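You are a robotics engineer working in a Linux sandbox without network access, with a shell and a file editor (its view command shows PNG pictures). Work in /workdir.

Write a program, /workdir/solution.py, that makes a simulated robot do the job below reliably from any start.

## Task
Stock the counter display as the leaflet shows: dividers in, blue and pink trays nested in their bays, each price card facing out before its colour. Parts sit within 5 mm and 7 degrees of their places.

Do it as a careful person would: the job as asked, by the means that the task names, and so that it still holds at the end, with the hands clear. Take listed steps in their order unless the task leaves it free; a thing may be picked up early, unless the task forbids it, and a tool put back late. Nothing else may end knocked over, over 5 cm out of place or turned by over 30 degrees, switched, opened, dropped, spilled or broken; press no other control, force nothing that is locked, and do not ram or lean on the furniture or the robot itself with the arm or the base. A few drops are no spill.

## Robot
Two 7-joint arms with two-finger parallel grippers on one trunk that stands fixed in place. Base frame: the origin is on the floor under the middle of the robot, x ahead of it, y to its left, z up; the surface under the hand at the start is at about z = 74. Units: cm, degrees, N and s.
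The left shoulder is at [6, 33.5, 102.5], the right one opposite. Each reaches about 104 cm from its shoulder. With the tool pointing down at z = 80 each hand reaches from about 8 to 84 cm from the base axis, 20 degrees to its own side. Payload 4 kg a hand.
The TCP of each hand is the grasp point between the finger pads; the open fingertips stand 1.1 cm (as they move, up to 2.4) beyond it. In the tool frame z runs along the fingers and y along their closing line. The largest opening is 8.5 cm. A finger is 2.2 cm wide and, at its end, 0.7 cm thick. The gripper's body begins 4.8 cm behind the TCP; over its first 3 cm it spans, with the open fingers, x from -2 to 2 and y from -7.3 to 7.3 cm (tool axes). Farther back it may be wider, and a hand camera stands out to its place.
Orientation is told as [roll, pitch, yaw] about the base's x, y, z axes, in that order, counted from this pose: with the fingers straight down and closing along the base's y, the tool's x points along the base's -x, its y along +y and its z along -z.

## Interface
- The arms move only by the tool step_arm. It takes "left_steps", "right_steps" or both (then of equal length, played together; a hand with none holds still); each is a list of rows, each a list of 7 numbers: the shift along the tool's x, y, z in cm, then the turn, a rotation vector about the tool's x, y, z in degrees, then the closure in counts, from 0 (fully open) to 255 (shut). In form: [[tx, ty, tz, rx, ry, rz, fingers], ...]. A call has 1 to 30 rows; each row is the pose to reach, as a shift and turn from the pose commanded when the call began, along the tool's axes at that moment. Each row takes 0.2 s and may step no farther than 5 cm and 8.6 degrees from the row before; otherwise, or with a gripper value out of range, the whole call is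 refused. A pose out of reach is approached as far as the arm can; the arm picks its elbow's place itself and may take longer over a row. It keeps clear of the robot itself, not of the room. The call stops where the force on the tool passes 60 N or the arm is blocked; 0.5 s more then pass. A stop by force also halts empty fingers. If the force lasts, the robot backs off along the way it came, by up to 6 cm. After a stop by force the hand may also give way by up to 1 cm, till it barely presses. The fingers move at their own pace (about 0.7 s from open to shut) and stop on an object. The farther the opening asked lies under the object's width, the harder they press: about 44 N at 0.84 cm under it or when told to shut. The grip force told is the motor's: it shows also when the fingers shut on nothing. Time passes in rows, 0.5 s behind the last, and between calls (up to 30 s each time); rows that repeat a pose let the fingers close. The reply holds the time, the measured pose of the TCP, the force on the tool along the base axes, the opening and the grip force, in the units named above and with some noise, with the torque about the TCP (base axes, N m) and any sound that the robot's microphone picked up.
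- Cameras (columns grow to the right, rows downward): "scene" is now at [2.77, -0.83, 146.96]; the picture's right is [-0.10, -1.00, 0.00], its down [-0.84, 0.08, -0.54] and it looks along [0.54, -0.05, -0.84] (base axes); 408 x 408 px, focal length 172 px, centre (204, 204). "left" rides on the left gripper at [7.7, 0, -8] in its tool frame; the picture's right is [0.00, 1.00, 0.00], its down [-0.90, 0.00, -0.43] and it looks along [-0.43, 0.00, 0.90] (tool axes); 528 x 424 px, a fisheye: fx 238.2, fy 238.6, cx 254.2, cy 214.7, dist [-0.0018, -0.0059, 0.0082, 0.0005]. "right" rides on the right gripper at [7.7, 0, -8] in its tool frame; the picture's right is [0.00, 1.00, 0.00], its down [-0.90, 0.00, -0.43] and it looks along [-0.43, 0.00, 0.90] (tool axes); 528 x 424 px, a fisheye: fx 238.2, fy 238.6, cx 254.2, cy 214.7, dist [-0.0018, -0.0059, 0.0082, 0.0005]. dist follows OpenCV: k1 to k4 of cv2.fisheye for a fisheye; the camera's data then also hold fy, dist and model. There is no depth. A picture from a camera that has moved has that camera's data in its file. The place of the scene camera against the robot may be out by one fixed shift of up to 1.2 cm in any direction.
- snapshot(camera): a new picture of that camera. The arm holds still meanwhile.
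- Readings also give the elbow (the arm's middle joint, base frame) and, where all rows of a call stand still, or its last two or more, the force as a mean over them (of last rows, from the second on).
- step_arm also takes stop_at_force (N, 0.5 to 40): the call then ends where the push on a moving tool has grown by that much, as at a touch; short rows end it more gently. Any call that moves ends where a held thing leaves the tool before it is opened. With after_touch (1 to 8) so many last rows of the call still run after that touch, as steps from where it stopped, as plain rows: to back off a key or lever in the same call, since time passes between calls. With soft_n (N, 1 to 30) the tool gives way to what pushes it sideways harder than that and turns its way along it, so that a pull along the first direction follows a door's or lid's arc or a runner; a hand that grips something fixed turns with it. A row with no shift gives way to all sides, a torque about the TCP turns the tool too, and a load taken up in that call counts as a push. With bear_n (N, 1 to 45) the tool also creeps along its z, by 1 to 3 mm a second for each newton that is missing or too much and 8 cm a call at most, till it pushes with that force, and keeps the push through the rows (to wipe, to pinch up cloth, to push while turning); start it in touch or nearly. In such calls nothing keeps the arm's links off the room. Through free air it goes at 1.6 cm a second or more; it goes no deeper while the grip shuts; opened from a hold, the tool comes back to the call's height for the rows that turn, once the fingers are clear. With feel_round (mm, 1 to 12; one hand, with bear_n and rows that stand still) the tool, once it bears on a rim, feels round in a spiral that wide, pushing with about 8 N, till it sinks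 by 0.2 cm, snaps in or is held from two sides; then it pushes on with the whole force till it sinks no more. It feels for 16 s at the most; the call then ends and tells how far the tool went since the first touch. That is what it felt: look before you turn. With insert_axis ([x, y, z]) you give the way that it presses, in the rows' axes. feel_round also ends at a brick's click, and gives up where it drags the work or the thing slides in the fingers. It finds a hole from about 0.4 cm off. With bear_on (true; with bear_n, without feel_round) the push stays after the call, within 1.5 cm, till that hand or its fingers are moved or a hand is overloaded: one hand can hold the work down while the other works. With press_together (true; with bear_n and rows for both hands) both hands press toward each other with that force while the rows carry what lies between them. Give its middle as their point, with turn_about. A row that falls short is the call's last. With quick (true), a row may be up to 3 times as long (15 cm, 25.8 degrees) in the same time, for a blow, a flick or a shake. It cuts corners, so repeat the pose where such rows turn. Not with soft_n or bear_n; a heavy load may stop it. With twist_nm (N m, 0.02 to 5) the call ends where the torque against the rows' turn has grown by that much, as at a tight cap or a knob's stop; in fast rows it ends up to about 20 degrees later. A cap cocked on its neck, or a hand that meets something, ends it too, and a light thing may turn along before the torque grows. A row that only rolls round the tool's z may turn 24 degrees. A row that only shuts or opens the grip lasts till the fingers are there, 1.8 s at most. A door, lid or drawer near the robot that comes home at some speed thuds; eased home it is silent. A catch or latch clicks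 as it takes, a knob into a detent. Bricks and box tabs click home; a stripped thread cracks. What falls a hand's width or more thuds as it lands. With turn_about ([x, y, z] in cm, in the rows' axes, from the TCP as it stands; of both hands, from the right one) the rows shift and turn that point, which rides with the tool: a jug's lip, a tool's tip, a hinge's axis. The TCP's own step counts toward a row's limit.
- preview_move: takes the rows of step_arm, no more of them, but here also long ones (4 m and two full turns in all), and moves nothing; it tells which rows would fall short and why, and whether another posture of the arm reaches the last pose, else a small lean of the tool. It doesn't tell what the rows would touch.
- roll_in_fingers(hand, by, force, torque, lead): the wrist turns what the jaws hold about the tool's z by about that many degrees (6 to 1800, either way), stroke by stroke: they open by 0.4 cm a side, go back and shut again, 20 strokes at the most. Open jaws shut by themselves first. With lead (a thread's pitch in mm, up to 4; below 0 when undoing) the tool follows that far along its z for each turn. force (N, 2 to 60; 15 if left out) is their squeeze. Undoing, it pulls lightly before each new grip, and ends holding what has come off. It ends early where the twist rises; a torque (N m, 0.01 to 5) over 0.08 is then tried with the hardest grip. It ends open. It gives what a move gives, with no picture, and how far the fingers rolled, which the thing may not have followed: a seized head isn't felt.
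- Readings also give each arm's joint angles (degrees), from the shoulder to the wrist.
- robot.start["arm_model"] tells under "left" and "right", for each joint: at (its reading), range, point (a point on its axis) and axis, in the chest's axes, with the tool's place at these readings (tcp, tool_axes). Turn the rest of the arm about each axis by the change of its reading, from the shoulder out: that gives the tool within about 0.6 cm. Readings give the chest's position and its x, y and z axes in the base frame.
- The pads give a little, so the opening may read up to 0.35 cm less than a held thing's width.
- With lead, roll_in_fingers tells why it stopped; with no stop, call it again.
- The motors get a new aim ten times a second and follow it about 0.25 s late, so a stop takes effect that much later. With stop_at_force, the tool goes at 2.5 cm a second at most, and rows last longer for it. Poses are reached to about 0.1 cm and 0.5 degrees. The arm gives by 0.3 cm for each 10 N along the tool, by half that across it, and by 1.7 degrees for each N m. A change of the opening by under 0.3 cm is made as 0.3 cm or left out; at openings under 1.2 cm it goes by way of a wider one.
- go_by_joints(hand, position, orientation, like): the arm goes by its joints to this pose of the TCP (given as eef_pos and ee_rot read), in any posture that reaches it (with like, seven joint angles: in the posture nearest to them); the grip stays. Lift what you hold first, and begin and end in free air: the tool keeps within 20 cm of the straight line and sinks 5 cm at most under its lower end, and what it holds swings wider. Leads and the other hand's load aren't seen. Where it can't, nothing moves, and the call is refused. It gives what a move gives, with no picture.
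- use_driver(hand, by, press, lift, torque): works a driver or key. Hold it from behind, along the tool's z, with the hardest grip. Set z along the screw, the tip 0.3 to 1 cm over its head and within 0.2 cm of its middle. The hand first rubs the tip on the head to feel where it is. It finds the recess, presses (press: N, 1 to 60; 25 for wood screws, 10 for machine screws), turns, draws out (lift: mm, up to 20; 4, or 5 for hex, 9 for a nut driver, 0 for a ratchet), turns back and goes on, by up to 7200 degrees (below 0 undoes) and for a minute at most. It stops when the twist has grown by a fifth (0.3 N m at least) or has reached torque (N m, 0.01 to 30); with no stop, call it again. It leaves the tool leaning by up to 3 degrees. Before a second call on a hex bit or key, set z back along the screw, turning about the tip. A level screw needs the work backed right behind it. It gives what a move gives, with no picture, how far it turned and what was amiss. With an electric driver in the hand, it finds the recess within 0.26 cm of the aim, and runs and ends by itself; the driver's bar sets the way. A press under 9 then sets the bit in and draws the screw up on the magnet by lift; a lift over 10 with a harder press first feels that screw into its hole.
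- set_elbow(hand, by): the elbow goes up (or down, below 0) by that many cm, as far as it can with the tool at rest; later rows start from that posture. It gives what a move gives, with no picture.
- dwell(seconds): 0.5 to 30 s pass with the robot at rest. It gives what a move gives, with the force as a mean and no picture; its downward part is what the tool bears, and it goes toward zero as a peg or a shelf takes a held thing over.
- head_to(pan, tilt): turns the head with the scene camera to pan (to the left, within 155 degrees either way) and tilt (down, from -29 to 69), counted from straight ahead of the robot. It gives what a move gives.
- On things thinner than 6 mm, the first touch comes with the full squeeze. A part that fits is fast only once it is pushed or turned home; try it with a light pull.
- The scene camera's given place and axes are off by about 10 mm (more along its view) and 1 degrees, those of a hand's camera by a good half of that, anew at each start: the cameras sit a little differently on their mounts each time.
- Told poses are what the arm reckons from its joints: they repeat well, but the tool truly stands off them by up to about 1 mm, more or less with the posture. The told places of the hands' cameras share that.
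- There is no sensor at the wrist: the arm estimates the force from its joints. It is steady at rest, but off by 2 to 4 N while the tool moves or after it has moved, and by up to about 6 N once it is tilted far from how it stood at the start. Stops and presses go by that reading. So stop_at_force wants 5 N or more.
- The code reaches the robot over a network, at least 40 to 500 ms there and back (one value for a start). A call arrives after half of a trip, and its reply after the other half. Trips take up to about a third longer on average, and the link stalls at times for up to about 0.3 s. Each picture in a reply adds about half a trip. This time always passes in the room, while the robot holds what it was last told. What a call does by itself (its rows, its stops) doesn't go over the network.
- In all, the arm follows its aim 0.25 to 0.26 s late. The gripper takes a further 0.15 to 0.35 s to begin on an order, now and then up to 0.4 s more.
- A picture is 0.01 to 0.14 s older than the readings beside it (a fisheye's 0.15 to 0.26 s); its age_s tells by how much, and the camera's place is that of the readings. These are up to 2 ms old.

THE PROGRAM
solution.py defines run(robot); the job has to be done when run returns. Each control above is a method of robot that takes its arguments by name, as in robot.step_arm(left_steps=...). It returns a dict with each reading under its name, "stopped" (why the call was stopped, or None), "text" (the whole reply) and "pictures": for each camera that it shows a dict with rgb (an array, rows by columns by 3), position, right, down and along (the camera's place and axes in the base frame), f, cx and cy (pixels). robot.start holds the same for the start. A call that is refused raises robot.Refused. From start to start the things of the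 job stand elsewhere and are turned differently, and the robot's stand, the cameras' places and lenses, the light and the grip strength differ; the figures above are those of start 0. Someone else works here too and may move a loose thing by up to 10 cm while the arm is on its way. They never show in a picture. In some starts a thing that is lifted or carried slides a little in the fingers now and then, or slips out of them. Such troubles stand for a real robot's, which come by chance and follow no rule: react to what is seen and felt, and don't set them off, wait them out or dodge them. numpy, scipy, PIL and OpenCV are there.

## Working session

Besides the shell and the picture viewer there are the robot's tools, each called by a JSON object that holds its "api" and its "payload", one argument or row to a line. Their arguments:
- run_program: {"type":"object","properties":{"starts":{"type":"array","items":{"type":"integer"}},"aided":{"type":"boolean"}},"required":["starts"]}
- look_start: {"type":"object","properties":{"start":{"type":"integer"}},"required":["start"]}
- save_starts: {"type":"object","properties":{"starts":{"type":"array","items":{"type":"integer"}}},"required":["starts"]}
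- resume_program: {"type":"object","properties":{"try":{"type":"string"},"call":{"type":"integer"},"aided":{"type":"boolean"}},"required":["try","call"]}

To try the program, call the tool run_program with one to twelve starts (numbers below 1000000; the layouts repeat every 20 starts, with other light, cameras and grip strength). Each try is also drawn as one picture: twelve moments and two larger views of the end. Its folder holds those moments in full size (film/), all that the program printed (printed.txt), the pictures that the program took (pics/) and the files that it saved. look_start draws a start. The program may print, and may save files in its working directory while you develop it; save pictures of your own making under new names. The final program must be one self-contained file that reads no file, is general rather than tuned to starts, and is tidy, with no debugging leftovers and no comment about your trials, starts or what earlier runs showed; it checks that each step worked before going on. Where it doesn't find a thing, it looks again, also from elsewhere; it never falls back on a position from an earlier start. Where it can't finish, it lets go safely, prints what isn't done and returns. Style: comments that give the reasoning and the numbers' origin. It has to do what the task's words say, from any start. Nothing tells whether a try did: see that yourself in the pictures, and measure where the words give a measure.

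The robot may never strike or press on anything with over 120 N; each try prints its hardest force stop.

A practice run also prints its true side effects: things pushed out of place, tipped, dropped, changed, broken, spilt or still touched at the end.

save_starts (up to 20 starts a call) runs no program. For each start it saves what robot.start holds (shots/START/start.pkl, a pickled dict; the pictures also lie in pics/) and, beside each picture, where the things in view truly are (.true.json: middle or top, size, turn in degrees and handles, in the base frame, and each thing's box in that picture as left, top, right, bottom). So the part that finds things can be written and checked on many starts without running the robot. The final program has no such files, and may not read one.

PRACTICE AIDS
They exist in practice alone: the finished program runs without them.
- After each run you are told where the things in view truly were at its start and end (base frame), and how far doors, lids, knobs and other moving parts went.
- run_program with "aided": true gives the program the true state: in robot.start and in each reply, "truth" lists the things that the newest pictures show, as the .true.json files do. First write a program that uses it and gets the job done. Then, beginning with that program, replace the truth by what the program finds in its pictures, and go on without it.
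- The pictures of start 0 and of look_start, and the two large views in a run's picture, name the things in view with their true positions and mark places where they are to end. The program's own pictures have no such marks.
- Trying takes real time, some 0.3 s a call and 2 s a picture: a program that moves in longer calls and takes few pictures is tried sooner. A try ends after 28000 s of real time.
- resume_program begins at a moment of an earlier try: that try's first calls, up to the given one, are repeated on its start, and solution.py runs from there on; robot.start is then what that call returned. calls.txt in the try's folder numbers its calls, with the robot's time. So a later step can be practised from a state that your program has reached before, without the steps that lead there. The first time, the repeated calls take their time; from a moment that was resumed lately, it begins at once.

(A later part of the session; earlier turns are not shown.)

```bash
cd /workdir; cat src/j_job.py
```

```text
# ---------------------------------------------------------------- the job

SEATED = (0.4, 0.4, 0.3, 3, 3, 3)       # how far a part that was just let go may lie off its seat
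KNOWN = (0.05, 0.02, 0.05, 0.05, 0.3, 0.05)     # how far a card that was just measured may lie off in the fingers
FEEL = (0, 0, 0.12, -0.12, 0.25, -0.25)     # sideways steps to find a slot; the slots leave 0.8 to 2.4 mm to either side
STEPS, TROUBLES = 24, 7     # the most for one place; sliding a card across the table takes about six steps


class Job(Planner):

    def __init__(self, robot):
        super().__init__(robot)
        self.arm = self.part = self.home = None     # the hand at work, its part, and where that was taken from

    def seat(self, place, near):
        """A part's pose in its place, the way round that is nearest to the pose `near`."""
        seats = [self.display.T @ place.seat @ flat(0, 0, 0, turn) for turn in place.kind.turns]
        return max(seats, key=lambda T: T[:3, 0] @ near[:3, 0])

    def grasp(self):
        """The tool's pose in the frame of the held part."""
        return inv(self.part.T) @ self.arm.tool

    def measure(self, views, play, frame, stack=()):
        """Fits the part and the display to the same pictures, so that the arms' own errors drop out.

        Trays in `stack` slide with the part. A poor fit starts anew from guesses twice as wide as `play`;
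        one of those has to be clearly better to count.
        """
        part, fixed = self.part, [self.display, *(each for each in self.parts() if each.place and each is not self.part)]
        things = [part, *fixed, *views]
        start, results = [thing.T for thing in things], []

        def restore(poses):
            for thing, T in zip(things, poses):
                thing.T = T

        for guess in [np.zeros(6), *(2 * np.array(play) * SPREAD)]:
            restore(start)
            unknowns = [Free(play, [part], frame), Free((0.3, 0.3, 0.05, 0.02, 0.02, 0.5), fixed, self.display.T),
                        Free((0.6, 0.6, 0.001, 0.001, 0.001, 3), [part, *stack] * bool(stack), part.T),
                        *(Free([0.1] * 6, [view]) for view in views[1:])]
            part.T = frame @ pose(guess[:3], guess[3:]) @ inv(frame) @ part.T
            fit(views, [part, self.display], self.bodies, unknowns, (14, 7, 4, 3))
            share = agreement(views[-1:], part, self.bodies) * (agreement(views, self.display, self.bodies) > 0.35)
            results.append((share - 0.1 * bool(results), [thing.T for thing in things]))
            if results[-1][0] > 0.6:
                break
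        share, poses = max(results, key=lambda result: result[0])
        restore(poses if share > 0.45 else start)
        if share <= 0.45:
            raise Trouble("the %s is not seen where it should be" % part.name)

    def watch(self, helper, poses):
        """Posts the free hand to see the held part from the side, clear of the holding hand's poses.

        The holding hand's own camera sees a divider or a card only edge-on, and little of a tray.
        """
        course = [T for a, b in zip(poses, poses[1:]) for T in line(a, b, 5, 15)]
        target = apply(self.part.T, (0, 0, 1))
        helper.asked = 8.5
        for distance, turn, lean in itertools.product((27, 32, 38, 44), (87, 70, 105), (33, 20)):
            T = helper.drawn_in(aimed(target, distance, heading(self.display.T) - turn * helper.side, lean), 2.7)
            if helper.strain([T]) < np.inf and self.arm_gaps(self.arm, [poses[0], *course], T).min() > 2.5:
                try:
                    return self.travel(helper, T)
                except NoWay:
                    continue
        raise NoWay("no post for the %s hand to watch from" % helper.name)

    def pick(self, move):
        """Looks at the part from close by, takes it and lifts it. One that lies has just been seen from better angles."""
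        arm, part = move.arm, move.part
        before, *onward = self.taking(move.grasp, part.T)
        self.travel(arm, before, then=onward)
        if not part.lies() and self.refit(part, [self.look(arm)], part.kind.play, (14, 7, 4, 3)) < 0.5:
            raise Trouble("the %s is not where it was" % part.name)
        at = move.grasp.on(part.T)
        arm.move(at @ pose((0, 0, -4)))
        arm.move(at, 0.6, hold=1, stop_at_force=7)
        if norm((arm.tool - at)[:3, 3]) > 0.4:
            raise Trouble("the fingers met something over the " + part.name)
        arm.grip(0)
        if not arm.holds():
            raise Trouble("the fingers missed the " + part.name)
        self.home = part.T = arm.tool @ inv(move.grasp.tool)
        for T in self.lifts(part.T, move.grasp.tool):
            self.shift_part(T @ inv(move.grasp.tool), 2.0)

    def shift_part(self, goal, step=1.0, **options):
        """Moves the held part straight to a pose. False if the arm was stopped."""
        arm, part, grasp = self.arm, self.part, self.grasp()
        done = arm.move(goal @ grasp, step, hold=2, **options)
        part.T = arm.tool @ inv(grasp)
        if not arm.holds():
            raise Trouble("the %s slipped out of the fingers" % part.name)
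        return done

    def line_up(self, move, arms):
        """Measures how the part lies in the fingers and holds it just over its seat, till the pictures show it there."""
        part, play = self.part, self.part.kind.slide
        first, *others = self.stops(move)
        self.shift_part(first, 2.0)
        views = [self.look(arm) for arm in arms]
        self.measure(views, play, self.arm.tool)
        if part.kind in self.cards and self.home[2, 2] < 0.7 and self.head_lead(part, views[1:]) < -0.02:
            part.T, self.home, part.ledge = part.T @ part.kind.flip, self.home @ part.kind.flip, None
            raise Trouble("the %s is held upside down" % part.name)
        for stop in others:
            self.shift_part(stop, 2.0)
            arms, play = arms[:1], KNOWN
        for _ in range(4):
            self.shift_part(self.before(self.seat(move.place, move.seat), 0.25, part.kind.mouth + 0.8))
            self.measure([self.look(arm) for arm in arms], play, self.arm.tool)
            move.seat = self.seat(move.place, move.seat)
            shift, turn = part.miss(self.before(move.seat, 0.25, part.kind.mouth + 0.8))
            if shift < 0.4 and turn < 3:
                return
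        raise Trouble("the %s does not stay still in the fingers" % part.name)

    def lower(self, seat, short, aside):
        """Lowers the held part, with a guard on the force, till it is `short` over its seat; else it lifts it again."""
        aim = shifted(seat, aside * unit(self.arm.tool[:3, 1] * [1, 1, 0]))
        self.shift_part(raised(aim, self.part.kind.mouth + 0.4))
        self.shift_part(raised(aim, short or -0.15), 0.25, stop_at_force=6)
        if self.part.T[2, 3] - seat[2, 3] < short + 0.4:
            return True
        self.shift_part(raised(aim, self.part.kind.mouth + 1.5))
        return False

    def insert(self, move, arms):
        """Brings the held part over its place, lines it up by sight and lowers it."""
        arm, part = move.arm, move.part
        stop, *onward = self.placing(move, self.grasp())
        self.travel(arm, stop, part, onward)
        for helper in arms[1:]:
            self.watch(helper, [stop, *onward])
        for aside in FEEL:
            self.line_up(move, arms)
            seat = shifted(move.seat, move.place.lead * unit((arm.tool - part.T)[:3, 3] * [1, 1, 0]))
            short = self.release_height(move, seat @ self.grasp(), part.kind.spare)
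            if short is None:
                break
            if self.lower(seat, short, aside):
                return
        raise Trouble("the %s does not go into its place" % part.name)

    def let_go(self):
        self.arm.grip(self.part.kind.opening)
        self.arm.move(self.arm.sent @ BACK, 2.0, hold=2)

    def push(self, stroke):
        """Makes a stroke, bearing on the part with 8 N, and lifts the hand to where its camera sees the part."""
        arm, (above, touch, end, _) = stroke.arm, stroke.course
        self.arm, self.part, arm.asked = arm, stroke.part, TIPS_APART
        self.travel(arm, above, then=stroke.course[1:])
        arm.move(touch, 0.6, stop_at_force=7)
        arm.play([arm.sent], hold=7, bear_n=8)
        arm.move(raised(end, arm.sent[2, 3] - end[2, 3]), max(0.1, norm((end - touch)[:3, 3]) / 20), bear_n=8)
        arm.play([arm.sent], hold=10, bear_n=8)
        arm.move(raised(arm.sent, 11), 2.0, hold=2)
        stroke.part.T = stroke.goal

    def slide_tray(self, seat):
        """Slides the tray to the seat by its floor; the trays that it is nested in go along."""
        arm, tray = self.nearer(seat[:3, 3]), self.part
        touch = min((tray.T @ tool_pose((0, 0, 0.4), yaw) @ TIPS for yaw in (-90, 90)), key=lambda T: arm.strain([T]))
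        self.push(Stroke(tray, arm, touch, flat(*seat[:3, 3], heading(seat)) @ inv(flat(*tray.T[:3, 3], heading(tray.T))), seat))

    def settle(self, place, arms):
        """Checks by sight how the part sits; a tray that is over 2.5 mm or 2.5 degrees off is slid right."""
        part = self.part
        stack = [each for each in self.parts(part.kind) if each.place and each is not part and isinstance(part.kind, Tray)]
        for last in (False, False, False, True):
            for each in (part, *stack):
                each.T = self.seat(each.place or place, each.T)
            if part.kind in self.cards:
                views = self.close_ups(apply(part.T, (0, 0, 2.5)), 23, (-15, 25), 15)
            else:
                views = [self.look(arm) for arm in arms]
            self.measure(views, SEATED, part.T, stack)
            shift, turn = part.miss(self.seat(place, part.T))
            if last or not isinstance(part.kind, Tray) or (shift < 0.25 and turn < 2.5):
                break
            self.slide_tray(self.seat(place, part.T))
            arms = [self.arm]
        if shift > 0.45 or turn > 6 or (part.kind in self.cards and not self.faces_out(part, views)):
            raise Trouble("the %s does not sit right" % part.name)
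        part.place = place

    def carry_out(self, move):
        arm, part, place = move.arm, move.part, move.place
        self.arm, self.part = arm, part
        part.tried.append((arm, move.grasp))
        arms = [arm, self.other(arm)] if place in self.places else [arm]
        self.pick(move)
        self.insert(move, arms)
        self.let_go()
        if place in self.places:
            self.settle(place, arms)
        else:
            self.review(part.middle())

    def free_hand(self):
        """Sets a held part down where it was taken from, and draws the fingers clear."""
        arm, part = self.arm, self.part
        if arm and arm.holds():
            self.shift_part(raised(part.T, max(0.0, self.table + CARRY - part.T[2, 3])))
            if self.gaps(apply(part.T, [part.shape.outline]), 0, [part])[0] < 2:
                self.shift_part(self.before(part.T, 2.5, 2))
            self.rest(self.other(arm))
            lifts = self.lifts(self.home, self.grasp())
            self.travel(arm, lifts[-1], part)
            self.shift_part(lifts[0] @ inv(self.grasp()), 2.0)
            any(self.lower(self.home, 0, aside) for aside in FEEL)
            self.let_go()
        elif arm and arm.tool[2, 3] < self.table + 10:
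            self.let_go()

    def recover(self, place):
        """Empties the hand and looks again. A part that has dropped into its place may stay there."""
        self.free_hand()
        suspects = [self.part] if self.part else self.lost or self.loose(place.kind)
        if not suspects:
            return self.find_all([])
        self.arm, part = None, suspects[0]
        seat = self.seat(place, part.T)
        if not part.lies():     # it is first sought straight below
            below = raised(part.T, self.table + part.kind.stands - part.T[2, 3])
            part.T = seat if part.kind is place.kind and norm((part.T - seat)[:2, 3]) < 3 else below
        self.review(part.middle())
        for self.part in self.loose(place.kind):
            shift, turn = self.part.miss(self.seat(place, self.part.T))
            if shift < (1.5 if isinstance(place.kind, Tray) else 0.45) and turn < 8:
                return self.settle(place, [self.nearer(seat[:3, 3])])

    def advance(self, place):
        """Does one thing toward filling the place."""
        self.arm = self.part = None
        step = self.choose(place)
        if isinstance(step, Move):
            self.carry_out(step)
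        else:
            self.push(step)
            self.review(step.part.middle())

    def filled(self, place):
        return any(part.place is place for part in self.parts())

    def stock(self, place):
        """Works on one place till it is filled."""
        action, troubles = self.advance, 0
        for _ in range(STEPS):
            try:
                action(place)
                action = self.advance
            except Trouble as trouble:
                print("%s; looking again" % trouble)
                action, troubles = self.recover, troubles + 1
            if self.filled(place):
                return
            if troubles == TROUBLES:
                break
        raise Trouble("no %s could be put in" % place.kind.name)

    def withdraw(self, arm):
        """Takes a hand away at the end. What it still holds is put back, or else lowered till it touches and let go."""
        try:
            if arm is self.arm:
                self.free_hand()
        except Trouble:
            arm.move(raised(arm.sent, self.table + 3 - arm.sent[2, 3]), 0.5, stop_at_force=6)
            self.let_go()
        self.rest(arm)
```

```bash
cd /workdir; cat src/i_plan.py src/g_parts.py
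```

```text
# ---------------------------------------------------------------- choosing what to take, and how

CARRY = 7.0                 # a carried part passes this far over the table: 2 cm over any loose thing
BACK = pose((0, 0, -7))     # from a grasp to where the fingers are clear and the camera sees the part
TIPS, TIPS_APART = pose((0, 0, -2.35)), 2.5         # from the fingertips to the TCP, at the opening used for pushing
OVERHANG = 1.8              # of a card at the table's edge: the fingers take 1.4 cm of it, and it would fall at 2.3


class Move:
    """A part to be brought to a place by an arm; `seat` is the part's pose there."""

    def __init__(self, part, place, arm, grasp, seat):
        self.part, self.place, self.arm, self.grasp, self.seat, self.cost = part, place, arm, grasp, seat, 0.0


class Stroke:
    """Two fingertips press on a part at the tool pose `touch` and make a level `motion`, which should leave it at `goal`."""

    def __init__(self, part, arm, touch, motion, goal):
        self.part, self.arm, self.goal = part, arm, goal
        self.course = [raised(touch, 8), touch, motion @ touch, raised(motion @ touch, 11)]


class Planner(Survey):

    def lifts(self, T, grasp):
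        """The tool's poses as it lifts a part from pose T: along the part's own height, as out of a slot, if that is upright."""
        tool, rise = T @ grasp, max(CARRY - (T[2, 3] - self.table), 3.0)
        if tool[2, 2] < -0.3:
            return [T @ pose((0, 0, rise)) @ grasp if T[2, 2] > 0.9 else raised(tool, rise)]
        # A level hand, at the table's corner, rises by over half its width and swings the wrist out round the shoulder.
        swung = flat(*tool[:3, 3] + (14, 0, 11), -65 - bearing(tool[:3, 2])) @ shifted(tool, -tool[:3, 3])
        return [raised(tool, 11), swung]

    def before(self, seat, ahead, height):
        """A pose over a seat and toward the robot: a divider's seat is only 1.5 mm from the header."""
        return shifted(seat, self.display.T[:3, :3] @ (-ahead, 0, height))

    def stops(self, move):
        """Where the part stops on its way; at the first stop it is measured in the fingers.

        A card is shown to the other hand over the bare table: at its place it would be white before the light wall.
        """
        over = self.before(move.seat, 2.5, max(move.part.kind.mouth + 2, CARRY - move.place.seat[2, 3]))
        shown = self.display.T @ flat(-19, 0, CARRY, 90 * move.arm.side)
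        return [shown, over] if move.part.kind in self.cards else [over]

    def taking(self, grasp, T):
        """The tool's poses before a part at pose T, on it, and with the part lifted."""
        return [grasp.on(T) @ BACK, grasp.on(T), *self.lifts(T @ grasp.give, grasp.tool)]

    def placing(self, move, grasp):
        """The tool's poses at the stops, at the seat, and drawn back from there."""
        return [T @ grasp for T in (*self.stops(move), move.seat, move.seat @ grasp @ BACK @ inv(grasp))]

    def release_height(self, move, tool, spare=0.0):
        """How far over `tool` the fingers have to stay to keep 1 mm from the things round the seat as they open."""
        heights = np.arange(0, move.place.drop + spare + 0.05, 0.1)
        poses = [raised(tool, height) for height in heights]
        gaps = [self.hand_gaps(move.arm, poses, opening, [move.part]) for opening in (0.3, 0.9, move.part.kind.opening)]
        clear = np.min(gaps, 0) > 0.1
        return heights[clear.argmax()] if clear.any() else None

    def effort(self, arm, poses):
        if self.arm_gaps(arm, poses, self.aside(self.other(arm))).min() < 1:
            return np.inf
        return arm.strain(poses) + norm(poses[1][:3, 3] - arm.shoulder) / 40

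    def takings(self, part, T):
        """(arm, grasp, cost) for each way to take the part at pose T; room and reach to spare make it cheap."""
        for arm, grasp in itertools.product(self.arms, part.kind.grasps):
            before, at, *_ = poses = self.taking(grasp, T)
            cost = grasp.cost + self.effort(arm, poses)
            if cost < np.inf and apply(T @ grasp.give - T, part.shape.middle)[2] > -0.1:    # it cannot give downward
                gap = self.hand_gaps(arm, [at, *line(at, before, 2)], grasp.opening, [part]).min()
                if gap > 0.15:
                    yield arm, grasp, cost + 2 / (gap + 0.3)

    def moves(self, part, place, takings):
        """The takings that also do at the place, cheapest first."""
        moves = []
        for (arm, grasp, cost), turn in itertools.product(takings, part.kind.turns):
            move = Move(part, place, arm, grasp, self.display.T @ place.seat @ flat(0, 0, 0, turn))
            goal = move.seat @ grasp.tool
            if place in self.places and goal[:3, 2] @ self.display.T[:3, 0] < -0.1:     # it would lean over the header
                continue
            move.cost = cost + self.effort(arm, self.placing(move, grasp.tool))
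            drop = self.release_height(move, goal) if move.cost < np.inf else None
            if drop is not None:
                move.cost += drop + 2 * part.tried.count((arm, grasp))
                moves.append(move)
        return sorted(moves, key=lambda move: move.cost)

    def approach(self, arm, opening, course):
        """Gets the arms ready. Returns a clear way to the first pose from where the arm can follow the others, or None."""
        self.rest(self.other(arm))
        arm.raise_elbow()
        arm.asked = opening
        try:
            return self.way_to(arm, course[0], then=course[1:])
        except NoWay:
            return None

    def workable(self, move, T):
        """Whether the arm can follow a clear way to the part at pose T, and on to the place."""
        arm, taking, (stop, *onward) = move.arm, self.taking(move.grasp, T), self.placing(move, move.grasp.tool)
        approach = self.approach(arm, move.grasp.opening, taking)
        carries = self.ways(arm, approach.joints, taking[-1], stop, move.part, move.grasp.tool, onward) if approach else ()
        return any(arm.reaches([*approach.sketch(), *taking[1:], *way.sketch(), *onward]) for way in itertools.islice(carries, 3))

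    def free_spots(self, part):
        """Places on the table, 3.5 cm from everything else, where the part could be set down."""
        attitude = Divider.lying if isinstance(part.kind, Divider) and part.lies() else np.eye(4)
        spots = [flat(x, y, 0, yaw) @ attitude
                 for x in (-20, -12, -3, 6, 14) for y in range(-54, 55, 6) for yaw in range(0, 180, 45)]
        outlines = carried(self.display.T @ np.array(spots), part.shape.outline)
        inside = apply(inv(self.top.T), outlines)[..., 0].min(1) > 2
        clear = self.gaps(outlines, 0, [part, self.top]) > 3.5
        return [Place(part.kind, spot) for spot, good in zip(spots, inside & clear) if good]

    def shunts(self, part, place):
        """Moves of a part to spots from where it can be brought to the place, or, without a place, just out of the way."""
        takings, moves = list(self.takings(part, part.T)), []
        spots = self.free_spots(part) if takings else []
        for spot in spots[::1 + len(spots) // 25]:
            onward = self.moves(part, place, self.takings(part, self.display.T @ spot.seat)) if place else []
            for move in self.moves(part, spot, takings)[:2] if onward or not place else []:
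                move.cost += onward[0].cost if place else 0
                moves.append(move)
        return sorted(moves, key=lambda move: move.cost)

    def strokes(self, part, choices):
        """Strokes for which the hand has room and reach, cheapest first; a choice is (touch, motion, goal, cost)."""
        found = []
        for arm, (touch, motion, goal, cost) in itertools.product(self.arms, choices):
            stroke = Stroke(part, arm, touch, motion, goal)
            poses = [T for a, b in zip(stroke.course, stroke.course[1:]) for T in line(a, b, 4, 20)]
            cost += self.effort(arm, poses) + RANDOM.uniform(0, 0.5)        # so that one that fails is not just repeated
            if cost < np.inf and self.hand_gaps(arm, poses, TIPS_APART, [part, self.top]).min() > 0.15:
                found.append((cost, stroke))
        return [stroke for _, stroke in sorted(found, key=lambda entry: entry[0])]

    def rakes(self, divider):
        """A divider on its side stands up like a rake when the raised edge of its foot is drawn outward and pressed down."""
        edge = apply(divider.T, (0, 0.9 * np.sign(divider.T[2, 1]), 0.1))
        if edge[2] > self.table + 2.3 or abs(divider.T[2, 1]) < 0.9:       # it rests on something
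            return []
        out = flat(*edge, bearing(-divider.T[:3, 2]))
        goal, motion = out @ flat(0.6, 0, self.table - edge[2], 90), pose(1.5 * out[:3, 0])
        # The fingers stand 0.55 cm off centre and lean away, to leave room for the plate as it comes up.
        return self.strokes(divider, [(out @ pose((0.55, along, 0), (0, 10, 0)) @ tool_pose((0, 0, 0), yaw) @ TIPS, motion, goal,
                                       abs(along) / 4) for along in (0, -2, 2, -4, 4) for yaw in (0, 180)])

    def ledge(self, card, place):
        """A pose at the table's free corner where the card's top overhangs, and a level hand can take it by its faces."""
        face = np.sign(card.T[2, 0])
        spots = [self.top.T @ flat(x, y, 0.08, yaw) @ pose((OVERHANG - 4.6, 0, 0), (0, 90, 0)) @ flat(0, 0, 0, 90 + 90 * face)
                 for away in range(5, 26, 4) for x, y, yaw in ((0, -away, 180), (away, 0, 90))]
        moves = [(move, T) for T in spots for move in self.moves(card, place, self.takings(card, T))[:8]]
        return next((T for move, T in sorted(moves, key=lambda entry: entry[0].cost) if self.workable(move, T)), None)

    def next_corner(self, card, goal):
        """Where a card that slides to a point heads first: on the shortest way, in legs of 35 cm, that stays 5 cm from things."""
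        grid = apply(self.top.T, [(x, y, 0) for x in range(9, 50, 8) for y in range(-129, 0, 8)])
        nodes = np.vstack([card.middle(), goal, grid]) * [1, 1, 0] + [0, 0, self.table + 0.1]
        legs = nodes[:, None] - nodes
        points = nodes + np.linspace(0, 1, 12)[:, None, None, None] * legs
        crowding = (5 - self.gaps(points.reshape(-1, 1, 3), 0, [card, self.top])).clip(0).reshape(points.shape[:3]).mean(0)
        depth = (points[..., 0].mean(0) - self.top.T[0, 3]) / 30        # the hands reach the table's front best
        costs = (norm(legs, axis=-1) * (1 + 10 * crowding + depth ** 2) + 10) * (norm(legs, axis=-1) < 35)
        return nodes[dijkstra(costs, indices=1, return_predecessors=True)[1][0]]

    def drags(self, card, place):
        """A lying card cannot be pinched off the table, so it is slid to the ledge: first to 4 cm before it, then out."""
        if card.ledge is None or card.miss(card.ledge)[0] < 0.2:        # if it is there already, this one has not served
            card.ledge = self.ledge(card, place)
        if card.ledge is None:
            return []
        here, there = (flat(*apply(T, card.shape.middle), bearing(T[:3, 2])) for T in (card.T, card.ledge))
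        off, propped = inv(there) @ here, card.middle()[2] > self.table + 0.4
        turn, corner = -heading(off), there[:3, 3]
        if not (-6 < off[0, 3] < 1 and abs(off[1, 3]) < 2 and abs(turn) < 20):
            corner = self.next_corner(card, apply(there, (-4, 0, 0)))
            turn = np.clip(turn, -100, 100) * (self.gaps(here[None, None, :3, 3], 0, [card, self.top])[0] > 3.8)
        shift = (corner - here[:3, 3]) * [1, 1, 0]
        shift *= 4 / max(norm(shift), 4) if propped else 1.0      # it will drop from under the fingers
        motions = {share: shifted(here, share * shift) @ flat(0, 0, 0, share * turn) @ inv(here) for share in (1, 0.6, 0.3)}
        return self.strokes(card, [(here @ tool_pose((-0.8, 0, 0.08), yaw, lean) @ TIPS, motion, motion @ card.T,
                                    abs(lean) / 5 + 10 * (1 - share))
                                   for share, motion in motions.items() for yaw in range(0, 360, 45) for lean in (0, -20, 20)])

    def options(self, place):
        """What can be done toward filling the place, the most direct first; a fallen part may lie in the way, so it leads."""
        loose = self.loose(place.kind)
        for parts in ([part for part in loose if self.fallen(part)], loose):
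            direct = [move for part in parts for move in self.moves(part, place, self.takings(part, part.T))]
            yield from sorted(direct, key=lambda move: move.cost)[:30]
            for part in parts:
                if part.kind in self.cards:
                    yield from self.drags(part, place)[:20] if self.fallen(part) else ()
                elif isinstance(part.kind, Divider) and part.lies():
                    yield from self.rakes(part)
                    yield from self.shunts(part, None)[:10]
                else:
                    yield from self.shunts(part, place)[:10]
        for other in self.loose():      # a neighbour may leave the fingers no room
            if other.kind not in self.cards and any(0 < norm(other.middle() - part.middle()) < 18 for part in loose):
                yield from self.shunts(other, None)[:10]

    def choose(self, place):
        for step in self.options(place):
            if self.workable(step, step.part.T) if isinstance(step, Move) else self.approach(step.arm, TIPS_APART, step.course):
                return step
        raise Trouble("no %s can be taken" % place.kind.name)


# ---------------------------------------------------------------- the three kinds of parts

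class Grasp:
    """The tool's pose in a part's frame. `give` is how the part yields as the fingers shut; dear grasps come last."""

    def __init__(self, tool, opening, cost, give=np.eye(4)):
        self.tool, self.opening, self.cost, self.give = tool, opening, cost, give

    def on(self, T):
        return T @ self.give @ self.tool


class Kind:
    """What a kind of part looks like and how it is handled.

    patches     what the search by colour looks for
    stands      height of its origin over the table as it waits
    play        how far it may stand from where it was last seen (3 x cm, 3 x degrees, in its own axes)
    slide       how far it may lie off its grasp, in the tool's axes: flat pads let a plate move only in its own plane
    opening     of the fingers, to let go
    mouth       how far over its seat it enters what guides it
    spare       how much higher than planned it may be let go, if it has slid deeper into the fingers
    flip        turns it over within about the same outline
    """
    slide, spare = (0.8, 0.02, 0.8, 0.05, 6, 0.05), 0.25


class Divider(Kind):
    name, opening, mouth, stands = "divider", 1.8, RAIL - DECK, 0.0
    turns, yaws, play = (0, 180), range(0, 180, 3), (0.8, 0.4, 0.04, 0.2, 0.1, 2)
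    flip, lying = pose((0, 0, 5), (180, 0, 0)), pose((0, 0, 0.9), (90, 0, 0))

    def __init__(self):
        self.shape, self.patches = divider_shape(), [("grey", 4.7, 9, 0.3), ("grey", 0.2, 7.5, 0.9)]
        # By its faces, 3 cm deep.
        self.grasps = [Grasp(flat(0, 0, 0, side) @ tool_pose((shift, 0, 4.4), 0, lean), 1.8, abs(shift) / 3 + abs(lean) / 15)
                       for side in (0, 180) for shift in (0, -3, 3, -6, 6) for lean in (0, -15, 15, -30, 30)]
        # Fallen on its side, by the half of its foot that then stands up, 0.65 cm deep.
        self.grasps += [Grasp(flat(0, 0, 0, side) @ inv(self.lying) @ tool_pose((shift, -0.1, 3.55), yaw), 1.8, abs(shift))
                        for side in (0, 180) for shift in (0, -3, 3) for yaw in (0, 180)]


class Tray(Kind):
    opening, mouth, stands, spare = 2.0, 5.0, 0.0, 0.7
    turns, yaws, play = (0, 180), range(0, 180, 4), (0.6, 0.6, 0.04, 0.2, 0.2, 3)
    slide = (0.8, 0.05, 0.8, 1.5, 6, 0.7)       # held by one wall, it sags by 2 degrees
    flip = pose((0, 0, 7.1), (180, 0, 0))

    def __init__(self, tint):
        self.name, self.shape, self.patches = tint + " tray", tray_shape(tint), [(tint, 3.6, 7.7, 5.2)]
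        # By the middle of a wall, along its slope, 1.6 cm deep. The bays seldom leave room beside the long walls.
        walls = [flat(0, 0, 0, turn) @ pose((-half, 0, 3.55), (0, -28, 0))
                 for turn, half in ((0, 7.65), (180, 7.65), (90, 5.15), (270, 5.15))]
        self.grasps = [Grasp(wall @ tool_pose((0, 0, 0.8), side, lean), 2.0, abs(lean) / 12 + 2 * (number > 1))
                       for number, wall in enumerate(walls) for side in (-90, 90) for lean in (0, -10, 10, -20, 20, -32, 32)]


class Card(Kind):
    opening, mouth, stands = 1.3, RAIL - CHANNEL_FLOOR, 0.8
    turns, play, flip = (0,), (0.2, 0.5, 0.05, 0.3, 3, 2), pose((0, 0, 4.6), (180, 0, 0))

    def __init__(self, tint):
        self.name, self.shape, self.tint = tint + " card", card_shape(tint), tint
        # By its faces, 1.4 cm deep. Its slot lets it tip by some 8 degrees, which helps at the end of the reach.
        self.grasps = [Grasp(tool_pose((0, 0, 5.6), side, lean), 1.5 + abs(tip) / 12, abs(lean) / 15 + abs(tip) / 2,
                             pose((0, 0, 0.6), (0, tip, 0)) @ pose((0, 0, -0.6)))
                       for side in (-90, 90) for lean in (0, -15, 15, -30, 30) for tip in (0, -4, 4, -7, 7, -10, 10, -13, 13)]


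class Part(Body):
    def __init__(self, kind, T):
        super().__init__(kind.shape, T, kind.name)
        self.kind, self.place, self.tried, self.ledge = kind, None, [], None

    def lies(self):
        """Whether it is over 45 degrees from upright."""
        return self.T[2, 2] < 0.7


class Place:
    """Where a part is to go, in the display's frame.

    `drop` is how far it may slide home by itself, where the fingers have no room to take it all the way.
    """

    def __init__(self, kind, seat, drop=0.3, lead=0.0):
        self.kind, self.seat, self.drop, self.lead = kind, seat, drop, lead


def leaflet_steps():
    """The places in the leaflet's order: three dividers, blue and pink trays by turns (four and three), two cards."""
    divider, trays = Divider(), {tint: Tray(tint) for tint in BAYS}
    return [*(Place(divider, flat(0, y, DECK)) for y in SLOTS),
            *(Place(trays[tint], flat(0, BAYS[tint], DECK + k // 2 * NEST), *((2.6, 0.55) if k > 1 else ()))
              for k, tint in zip(range(7), itertools.cycle(BAYS))),
            *(Place(Card(tint), flat(CHANNEL_X, y, CHANNEL_FLOOR), 1.4) for tint, y in BAYS.items())]
```

```bash
cd /workdir; cat src/h_survey.py src/z_run.py; cat tail_dev.py
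```

```text
# ---------------------------------------------------------------- looking at the table

STEADY = [0.04] * 3 + [0.05] * 3        # scatter of a hand camera's pose from one posture to the next
OVERVIEWS = [((30, 16, 90), (55, 42, 35), (62, 30, 160), (32, 45, 180)),        # x, y and yaw for the left hand
             ((45, 10, 200), (68, 18, 120), (45, 55, 90), (28, 32, 40))]
BLOCK_PLAY = (0.8, 0.8, 0.03, 0.05, 0.05, 5)
TUMBLE_PLAY = (0.5, 0.5, 0.5, 5, 5, 5)
DOUBTFUL, FOUND = 0.35, 0.65            # shares of a part's edges that pictures confirm; true fits mostly reach 0.8
HIGH = 108.0                            # the hands pass over everything here; the leaflet's top is at 100.5


def steady(views):
    return [Free(STEADY, [view]) for view in views]


class Survey(Room):
    """Finds the things and keeps track of them."""

    def __init__(self, robot):
        super().__init__(robot)
        self.places = leaflet_steps()
        self.kinds = list(dict.fromkeys(place.kind for place in self.places))
        self.cards = [kind for kind in self.kinds if isinstance(kind, Card)]
        self.display, self.lost = None, []

    def parts(self, kind=None):
        return [body for body in self.bodies if isinstance(body, Part) and kind in (None, body.kind)]

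    def loose(self, kind=None):
        return [part for part in self.parts(kind) if not part.place]

    def fallen(self, part):
        """Whether a part is tilted (by over 14 degrees) or rests on something."""
        return part.T[2, 2] < 0.97 or abs(part.T[2, 3] - self.table - part.kind.stands) > 0.6

    def missing(self, kind):
        return sum(place.kind is kind for place in self.places) - len(self.parts(kind))

    def look(self, arm):
        view = arm.look()
        view.hiding = [each.gripper() for each in self.arms]
        return view

    def look_from(self, arm, poses):
        """Pictures from those of the poses that the arm has a clear way to."""
        views = []
        for T in poses:
            try:
                self.travel(arm, arm.drawn_in(T, 2.7))
                views.append(self.look(arm))
            except NoWay:
                continue
        return views

    def aside(self, arm):
        """Where an idle hand leaves the display and most of the table to the other one."""
        middle = self.display.T[1, 3] if self.display else 0.0
        return tool_pose((30, arm.side * max(44, 45 + arm.side * middle), HIGH), 120 * arm.side)

    def rest(self, arm):
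        if norm(six(inv(self.aside(arm)) @ arm.tool)) > 2:
            self.travel(arm, self.aside(arm))

    def overview(self, stops):
        views = []
        for arm in self.arms:
            arm.asked = 8.5
            arm.unflip()
            views += self.look_from(arm, [tool_pose((x, y * arm.side, HIGH), yaw * arm.side) for x, y, yaw in stops])
        return views

    def nearer(self, point):
        """The hand that is nearer to a point; the other one makes room."""
        arm = min(self.arms, key=lambda each: norm(point - each.shoulder))
        self.rest(self.other(arm))
        return arm

    def close_ups(self, point, distance=30, turns=(-75, 75, 180), lean=0):
        """Pictures of a spot from several sides."""
        arm = self.nearer(point)
        arm.asked = 8.5
        outward = bearing(point - arm.shoulder)
        return self.look_from(arm, [aimed(point, distance, outward + turn, lean) for turn in turns])

    def calibrate(self, views):
        """Finds the display's pose and the true mounts of both hand cameras (up to 1.6 cm off) in one fit.

        Returns for each hand the share of the display's edges that a typical view of it confirms.
        """
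        mounts = [Free((0.5, 0.5, 0.9, 0.6, 0.6, 0.6), [view for view in views if view.arm is arm]) for arm in self.arms]
        for arm, mount in zip(self.arms, mounts):
            mount.value = six(arm.mount)
        stand = Free((1.5, 1.5, 0.1, 0.01, 0.01, 4), [self.display])
        stand.value[2] = self.display.T[2, 3] - self.table
        fit(views, [self.display], [], [*mounts, stand, *steady(views)], (20, 8, 3))
        for arm, mount in zip(self.arms, mounts):
            arm.mount = pose(mount.value[:3], mount.value[3:])
        for view in views:
            view.T = view.told @ view.arm.mount
        return [np.median([agreement([view], self.display, []) for view in mount.things] or 0) for mount in mounts]

    def find_display(self):
        """Finds the display from above, then pictures it from all sides for the calibration. Returns all views."""
        views = []
        for stops in OVERVIEWS:
            views += self.overview(stops)
            for _, T in candidates(views, [("grey", DECK, 9.8, 14.5)], self.table, range(-88, 89, 4))[:1]:
                self.display = Body(DISPLAY, T, "display")
            if self.display and max(self.calibrate(views)) > 0.5:
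                break
        else:
            raise Trouble("the display was not found")
        self.top = Body(TOP, self.display.T @ flat(-29, 70, 0), "table")        # roughly; it is fitted later
        self.bodies = [self.display, self.top, Body(STAND, np.eye(4), "stand")]
        # Turning about the fingers shows the camera's offset across them, a leaning view the offset along them.
        for yaws in ((290, 200, 110, 20), (245, 155, 65), (270, 180, 90, 0)):
            x, y, z = self.display.T[:3, 3]
            for arm in self.arms:
                views += self.look_from(arm, [aimed((x - 3, y, z + 3), 34, 270 * arm.side, 33),
                                              *(tool_pose((x - 2, y, z + 18), yaw * arm.side) for yaw in yaws)])
                self.rest(arm)
            if min(self.calibrate(views)) > 0.75:
                self.table = self.display.T[2, 3]
                return views
        raise Trouble("the cameras could not be calibrated")

    def find_fixtures(self, views):
        """Finds the table's edges, and the leaflet and the carton, which only have to be kept clear of."""
        self.top.T[2, 3] = self.table
        fit(views, [self.top], self.bodies, [Free((2, 2, 0.01, 0.01, 0.01, 1), [self.top])], (20, 8, 3))
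        behind, yaws = ((self.display.T[0, 3] + 12, TABLE_AREA[0][1]), TABLE_AREA[1]), range(-20, 21, 2)
        for _, T in candidates(views, [("any", 0.3, 4, 21)], self.table, yaws, behind, ((0, 1), (0, -1), (-1, 0)))[:1]:
            leaflet = Body(LEAFLET, T, "leaflet")
            fit(views, [leaflet], self.bodies, [Free((1, 1, 0.01, 0.01, 0.01, 3), [leaflet])], (8, 4))
            self.bodies.append(leaflet)
        top = [("any", 0.3, 7, 9.5), ("wood", 11, 7, 9.5)]
        for _, T in candidates(views, top, self.table, yaws[::2], behind, ((0, 1), (-1, 0)))[:1]:
            self.bodies.append(Body(CARTON, T, "carton"))

    def refit(self, body, views, play, reaches=(8, 4, 3)):
        """Fits one body to the views. Returns the share of its edges that they confirm."""
        fit(views, [body], self.bodies, [Free(play, [body]), *steady(views)], reaches)
        for view in views:
            view.T = view.told @ view.arm.mount
        return agreement(views, body, self.bodies)

    def vacant(self, point):
        return self.gaps(np.array([[point]]), 0)[0] > 0

    def spots(self, views, patches, yaws, height, near=None):
        """Likely poses for a thing, on the whole table or near a pose, but not within what is known."""
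        x, y = (self.display.T if near is None else near)[:2, 3]
        area = ((x - 31, x + 31), (y - 66, y + 66)) if near is None else ((x - 8, x + 8), (y - 8, y + 8))
        return (T for _, T in candidates(views, patches, self.table, yaws, area) if self.vacant(apply(T, (0, 0, height))))

    def tinted(self, card, views, side, height):
        """How much of its tint a card shows across this height on its face (side -1) or its back; 0.15 if that is unseen."""
        points = apply(card.T, [(0.1 * side, y, height + z) for y in (-2, -1, 0, 1, 2) for z in (-0.35, 0, 0.35)])
        facing = [view for view in views if side * unit(view.T[:3, 3] - points[7]) @ card.T[:3, 0] > 0.1]
        return tint_map(facing, card.kind.tint, points[None]).mean() if facing else 0.15

    def faces_out(self, card, views):
        """Whether the card is the right way round: its back has its tint all over, its face only at the top."""
        return self.tinted(card, views, -1, 2.35) < self.tinted(card, views, 1, 2.35)

    def head_lead(self, card, views):
        """Positive if the card's face shows its coloured band at the top, negative if at the bottom, 0 if it is unseen."""
        return self.tinted(card, views, -1, 3.95) - self.tinted(card, views, -1, 0.65)

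    def distinct(self, part):
        """False if a fit has ended on another part. Nested trays are 0.6 cm apart."""
        return all(norm(other.middle() - part.middle()) > 0.4 for other in self.parts(part.kind) if other is not part)

    def find(self, kind, views, guesses):
        """Adds parts of this kind at those guesses that the views confirm; a doubtful one gets a closer look."""
        for T in itertools.islice(guesses, 8):
            part, nearest = Part(kind, T), sorted(views, key=lambda view: norm((view.T - T)[:3, 3]))[:8]
            share = self.refit(part, nearest, kind.play)
            if isinstance(kind, Card) and not self.faces_out(part, nearest):
                part.T = part.T @ flat(0, 0, 0, 180)
                share = self.refit(part, nearest, kind.play)
            if DOUBTFUL < share < FOUND:
                share = self.refit(part, self.close_ups(part.middle(), 27, (-50, 50, 130)), kind.play) + 0.1
            if share > FOUND and self.distinct(part):
                self.bodies.append(part)
            if not self.missing(kind):
                return

    def find_cards(self, views):
        """The cards are too small to be found from high up, so their wooden block is sought and pictured closely."""
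        self.bodies = [body for body in self.bodies if body.shape is not BLOCK]
        wood, yaws = [("wood", 2, 3.8, 3.8)], range(-45, 45, 6)
        for spot in itertools.islice(self.spots(views, wood, yaws, 1), 3):
            close = self.close_ups(apply(spot, (0, 0, 3)), 25)
            blocks = [Body(BLOCK, T @ flat(0, 0, 0, turn), "block")
                      for T in itertools.islice(self.spots(close, wood, yaws, 1, spot), 1) for turn in (-6, 6, 84, 96)]
            shares = [self.refit(block, close, BLOCK_PLAY, (12, 6, 3)) for block in blocks]
            if max(shares, default=0) > DOUBTFUL:
                block = blocks[np.argmax(shares)]
                self.bodies.append(block)
                for T in (block.T @ flat(x, 0, Card.stands) for x in (-2.5, 2.5)):
                    band = apply(T, [[(0, y, z) for y in (-2, -1, 0, 1, 2) for z in (3.6, 4.0, 4.4)]])
                    for kind in self.cards:
                        if self.missing(kind) and tint_map(close, kind.tint, band).mean() > 0.04:
                            self.find(kind, close, [T])
                return

    def find_all(self, views):
        """Looks for every part that is not known, and again from other places if some are still missing."""
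        for stops in (None, *OVERVIEWS[::-1]):
            if stops and any(self.missing(kind) for kind in self.kinds):
                views = self.overview(stops)
            for kind in self.kinds:
                if kind not in self.cards and self.missing(kind):
                    self.find(kind, views, self.spots(views, kind.patches, kind.yaws, 3))
            if any(self.missing(kind) for kind in self.cards):
                self.find_cards(views)

    def locate(self, part, views):
        """Adds a part that has come to rest in any attitude near its last pose, if the best of several fits finds it."""
        last, share, best = part.T, 0.0, part.T
        for _ in range(3):
            guess = tumbled(views, part.shape, self.bodies, np.array([*last[:2, 3], self.table]))
            for part.T in (guess, guess @ part.kind.flip):
                found = self.refit(part, views, TUMBLE_PLAY, (12, 6, 3)) * self.distinct(part)
                if found > share:
                    share, best = found, part.T
            if share > 0.85:
                break
        part.T = best
        if DOUBTFUL < share < 0.85:
            views = [*self.close_ups(part.middle(), 25, (-50, 50, 130)), *views]
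            share = self.refit(part, views, TUMBLE_PLAY, (12, 6, 3)) * self.distinct(part) + 0.05
        if share < FOUND:
            part.T = last
            return
        if part.kind in self.cards:
            if not self.faces_out(part, views):
                part.T = part.T @ flat(0, 0, 0, 180)
            # A card that lies face down is taken to have toppled about its lower edge; that is checked once it is held.
            if self.head_lead(part, views) + 0.02 * part.T[:3, 1] @ last[:3, 1] < 0:
                part.T = part.T @ part.kind.flip
            self.refit(part, views, TUMBLE_PLAY)
        self.bodies.append(part)

    def review(self, point):
        """Looks a spot over. What is no longer there is sought nearby in any attitude, then upright on the whole table."""
        point = np.array([*point[:2], self.table + 3])
        views = self.close_ups(point, 30, RANDOM.uniform(-20, 20) + np.array([-75, 75, 180]))
        near = [body for body in self.bodies if norm(body.middle() - point) < 18]
        for part in self.loose():
            last, play = part.T, TUMBLE_PLAY if self.fallen(part) else part.kind.play
            if part in near and (self.refit(part, views, play, (12, 6, 3)) < FOUND or not self.distinct(part)):
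                part.T = last
                self.bodies.remove(part)
                self.lost.append(part)
        if any(body.shape is BLOCK and self.refit(body, views, BLOCK_PLAY) < DOUBTFUL for body in near):
            self.find_cards(views)
        for part in self.lost:
            if self.missing(part.kind):
                self.locate(part, views)
        self.find_all(views)
        self.lost = [part for part in self.lost if self.missing(part.kind) and part not in self.bodies]


def run(robot):
    job = Job(robot)
    try:
        views = job.find_display()
        job.find_fixtures(views)
        job.find_all(views)
        for place in job.places:
            job.stock(place)
    except Trouble as trouble:
        print("Stopping: %s" % trouble)
    for arm in job.arms:
        try:
            job.withdraw(arm)
        except Trouble as trouble:
            print(trouble)
    left = [place.kind.name for place in job.places if not job.filled(place)]
    print("Not done: " + ", ".join(left) if left else "The display is stocked.")


# ---- development logging
import functools, time as _time, pickle as _pickle
np.set_printoptions(precision=2, suppress=True, linewidth=200)
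_log = open("log.txt", "w"); _state = dict(calls=0, t=0, depth=0, truth=[], trace=[])
def log(*a): print("%3d %5.0f " % (_state["calls"], _state["t"]) + "  " * _state["depth"], *a, file=_log, flush=True)
def _fmt(x):
    if isinstance(x, Body): return "%s%s" % (x.name, six(x.T))
    if isinstance(x, Arm): return x.name
    if isinstance(x, Place): return "place%s" % x.seat[:3, 3]
    if isinstance(x, Kind): return x.name
    if isinstance(x, np.ndarray): return str(six(x)[:3]) if x.shape == (4, 4) else str(x)
    if isinstance(x, (list, tuple)): return "[%d]" % len(x) if len(x) > 5 or any(isinstance(v, View) for v in x) else "(" + ", ".join(map(_fmt, x)) + ")"
    if isinstance(x, float): return "%.2f" % x
    return str(x)
def _wrap(cls, name, after=None, before=False):
    f = getattr(cls, name)
    @functools.wraps(f)
    def g(self, *a, **k):
        if before: log(name, *map(_fmt, a))
        _state["depth"] += 1
        try: r = f(self, *a, **k)
        except Exception as e:
            _state["depth"] -= 1; log(name, "RAISED", repr(e)); raise
        _state["depth"] -= 1
        if after: after(self, r, *a, **k)
        return r
    setattr(cls, name, g)
DROPS = []     # (word, index of the step_arm call while holding, fraction of its rows)
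def _inject(f, k):
    job = _state.get("job"); arm = job and job.arm
    if not (arm and arm.holds() and arm.name + "_steps" in k):
        if not (arm and arm.holds()): _state["held"] = 0
        return f(**k)
    _state["held"] = _state.get("held", 0) + 1
    if not (DROPS and DROPS[0][0] in job.part.name and DROPS[0][1] == _state["held"]): return f(**k)
    rows = k[arm.name + "_steps"]; i = int(DROPS.pop(0)[2] * len(rows)); rows = rows + rows[-1:] * 4
    rows = rows[:i] + [r[:6] + [215] for r in rows[i:i + 3]]
    f(**{**k, arm.name + "_steps": rows[:30]}); _state["calls"] += 1
    r = f(**{arm.name + "_steps": [[0] * 6 + [255]] * 4}); r["stopped"] = "INJECTED drop"
    return r
class _Robot:
    def __init__(s, r): s._r = r; s.start = r.start; s.Refused = r.Refused
    def __getattr__(s, n):
        f = getattr(s._r, n)
        def g(**k):
            r = _inject(f, k) if n == "step_arm" else f(**k); _state["calls"] += 1; _state["t"] = r.get("time", _state["t"])
            if "left_joint angles" in r: _state["trace"].append((_state["calls"], n, {k: v for k, v in r.items() if k.startswith(("left_", "right_"))}))
            if r.get("truth"): _state["truth"] = r["truth"]
            odd = [l for l in r["text"].split("\n") if any(w in l for w in ("sound", "heard", "thud", "reach", "short"))]
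            if n == "set_elbow": return r
            if n == "preview_move": "every row" in r["text"] or log("  preview", r["text"][:130])
            elif r["stopped"] or odd: log("!!", (r["stopped"] or "")[:90], odd, "" if "as much as was asked" in (r["stopped"] or "") else r["text"].replace("\n", " | "))
            return r
        return g
def _true(body):
    c = apply(body.T, (body.shape.outline.min(0) + body.shape.outline.max(0)) / 2)
    T = [t for t in _state["truth"] if body.name.split()[-1] in t["name"]]
    if not T: return ""
    t = min(T, key=lambda t: norm(c - t["centre"])); return "true-est %s yaw %s tilt %s" % (np.array(t["centre"]) - c, t["yaw"], t["tilt"])
_wrap(Survey, "refit", lambda s, r, b, v, *a: log("refit", _fmt(b), len(v), "share %.2f" % r, _true(b)))
_wrap(Survey, "calibrate", lambda s, r, *a: (log("calibrate", r, _fmt(s.display), [six(x.mount) for x in s.arms]), _pickle.dump((s.display.T, {x.name: x.mount for x in s.arms}), open("cal.pkl", "wb"))))
_wrap(Job, "choose", lambda s, r, *a: log("choose", _fmt((r.part, r.arm, r.part.kind.grasps.index(r.grasp), r.place, r.cost)) if isinstance(r, Move) else "stroke " + _fmt((r.part, r.arm, r.course[1], r.course[2])) + " yaw %.0f -> %.0f" % (yaw_and_tilt(r.course[1])[0], yaw_and_tilt(r.course[2])[0])))
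_wrap(Job, "settle", lambda s, r, p, *a: log("filled", np.array(s.part.miss(s.seat(p, s.part.T)))))
_wrap(Job, "carry_out"); _wrap(Job, "recover", before=True)
_wrap(Job, "workable", lambda s, r, m, T: r or log("not workable", m.arm.name, T[:2, 3], m.part.kind.grasps.index(m.grasp)))
_wrap(Job, "push", lambda s, r, k: log("pushed", s.arm.tool[:3, 3], s.arm.joints.round()))
_wrap(Job, "locate", lambda s, r, p, v: log("located" if p in s.bodies else "NOT located", p.name, p.middle(), "up", p.T[2, :3], _true(p)))
_wrap(Job, "ledge", lambda s, r, *a: log("ledge", r is not None and apply(inv(s.top.T) @ r, (0, 0, 2.3))))
_wrap(Job, "head_lead", lambda s, r, *a: log("head_lead %.2f" % r))
def _keep(name):
    f = getattr(Job, name)
    def g(s, place):
        _state["job"] = s
        _state.setdefault("states", {})[_state["calls"]] = dict(action=name, place=s.places.index(place), table=s.table, mounts=[a.mount for a in s.arms], asked=[a.asked for a in s.arms], arm=s.arm and s.arm.name, home=s.home,
            bodies=[(b.name, b.T, getattr(b, "place", None) and s.places.index(b.place) + 1, b is s.part, b in s.lost) for b in s.bodies + s.lost])
        _pickle.dump(_state["states"], open("states.pkl", "wb"))
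        return f(s, place)
    setattr(Job, name, g)
_keep("advance"); _keep("recover")
_wrap(Job, "shift_part", lambda s, r, goal, *a, **k: log("shift", r, "off", six(inv(goal) @ s.part.T), "z %.2f" % (s.part.T[2, 3] - s.table), "open", s.arm.opening, "j", s.arm.joints.round()))
_wrap(Job, "free_hand", before=True); _wrap(Survey, "review", before=True); _wrap(Survey, "overview", before=True)
_wrap(Survey, "faces_out", lambda s, r, *a: log("faces_out", r))
_mh = Job.measure
def _measure(s, views, play, frame, *a):
    arm, part = s.arm, s.part
    T0, D0 = part.T, s.display.T; _state["fits"] = 0
    _state.setdefault("measures", []).append(dict(call=_state["calls"], play=play, frame=frame, part=part.number, stack=[b.number for b in (a[0] if a else [])], views=[(v.arm.name, v.T, [(h.T, x.opening) for h, x in zip(v.hiding, s.arms)]) for v in views],
        bodies=[(b.name, b.number, b.T, getattr(b, "place", None) and s.places.index(b.place) + 1) for b in s.bodies], truth=_state["truth"]))
    try: return _mh(s, views, play, frame, *a)
    finally: log("held:" if arm.holds() else "seated:", six(inv(frame) @ part.T @ inv(T0) @ frame), "D", six(inv(D0) @ s.display.T)[[0, 1, 2, 5]], "share %.2f/%.2f" % (_ag(views[-1:], part, s.bodies), _ag(views, s.display, s.bodies)), "fits", _state["fits"], _true(part), "" if arm.holds() else "est %s" % apply(inv(s.display.T) @ part.T, (0, 0, 0)))
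Job.measure = _measure
_wrap(Job, "slide_tray", before=True)
_wrap(Job, "release_height", lambda s, r, *a: s.arm and s.arm.holds() and log("short", r))
_ag = agreement
_fit = fit
def fit(*a):
    _state["fits"] = _state.get("fits", 0) + 1
    return _fit(*a)
_run = run
def run(robot):
    t = _time.process_time()
    try: _run(_Robot(robot))
    finally: log("cpu", _time.process_time() - t); _pickle.dump(_state["trace"], open("trace.pkl", "wb")); _pickle.dump(_state.get("measures"), open("measures.pkl", "wb"))
```

{"api": "resume_program", "payload": {
  "try": "019_start218",
  "call": 456
}}

```text
start 218: the program ran to its end; ended at 1702 s after 449 calls; force stops 0; side effects: none; picture: runs/023_start218/film.png
truly, at the start (base frame, cm): shelf divider middle [38.9, -12.7, 76.5], turned -89.0 degrees; shelf divider middle [45.1, -14.5, 76.5], turned -90.0 degrees; shelf divider middle [49.0, -10.2, 76.5], turned -93.0 degrees; snack tray middle [70.2, 12.0, 75.9], turned -85.0 degrees; snack tray middle [51.5, -59.7, 75.9], turned -127.0 degrees; snack tray middle [47.1, 31.5, 75.9], turned 48.0 degrees; snack tray middle [69.3, -35.8, 75.9], turned -96.0 degrees; snack tray middle [48.4, 11.8, 75.9], turned -77.0 degrees; snack tray middle [50.2, -40.0, 75.9], turned -10.0 degrees; snack tray middle [73.6, 33.1, 75.9], turned 29.0 degrees; price card middle [70.0, -49.8, 77.1], turned -70.0 degrees; price card middle [65.3, -51.5, 77.1], turned -70.0 degrees; counter display middle [62.7, -12.0, 79.0], turned -90.0 degrees; ticket block middle [67.7, -50.7, 75.0], turned -70.0 degrees
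truly, at the end (base frame, cm): shelf divider middle [63.1, -24.7, 78.7], turned 0.0 degrees; shelf divider middle [63.1, -12.0, 78.7], turned 0.0 degrees; shelf divider middle [63.0, 0.9, 78.7], turned 0.0 degrees; snack tray middle [63.1, -5.5, 78.7], turned -90.0 degrees; snack tray middle [63.1, -5.5, 79.2], turned -90.0 degrees; snack tray middle [63.0, -5.5, 78.1], turned -90.0 degrees; snack tray middle [63.1, -5.5, 79.8], turned -90.0 degrees; snack tray middle [62.9, -18.3, 78.1], turned -90.0 degrees; snack tray middle [62.9, -18.3, 79.2], turned -90.0 degrees; snack tray middle [62.9, -18.3, 78.7], turned 90.0 degrees; price card middle [53.0, -5.5, 76.9], turned -90.0 degrees; price card middle [53.0, -18.3, 76.9], turned -90.0 degrees
the pink card does not sit right; looking again
no pink card can be taken; looking again
no pink card can be taken; looking again
no pink card can be taken; looking again
filled 12
```

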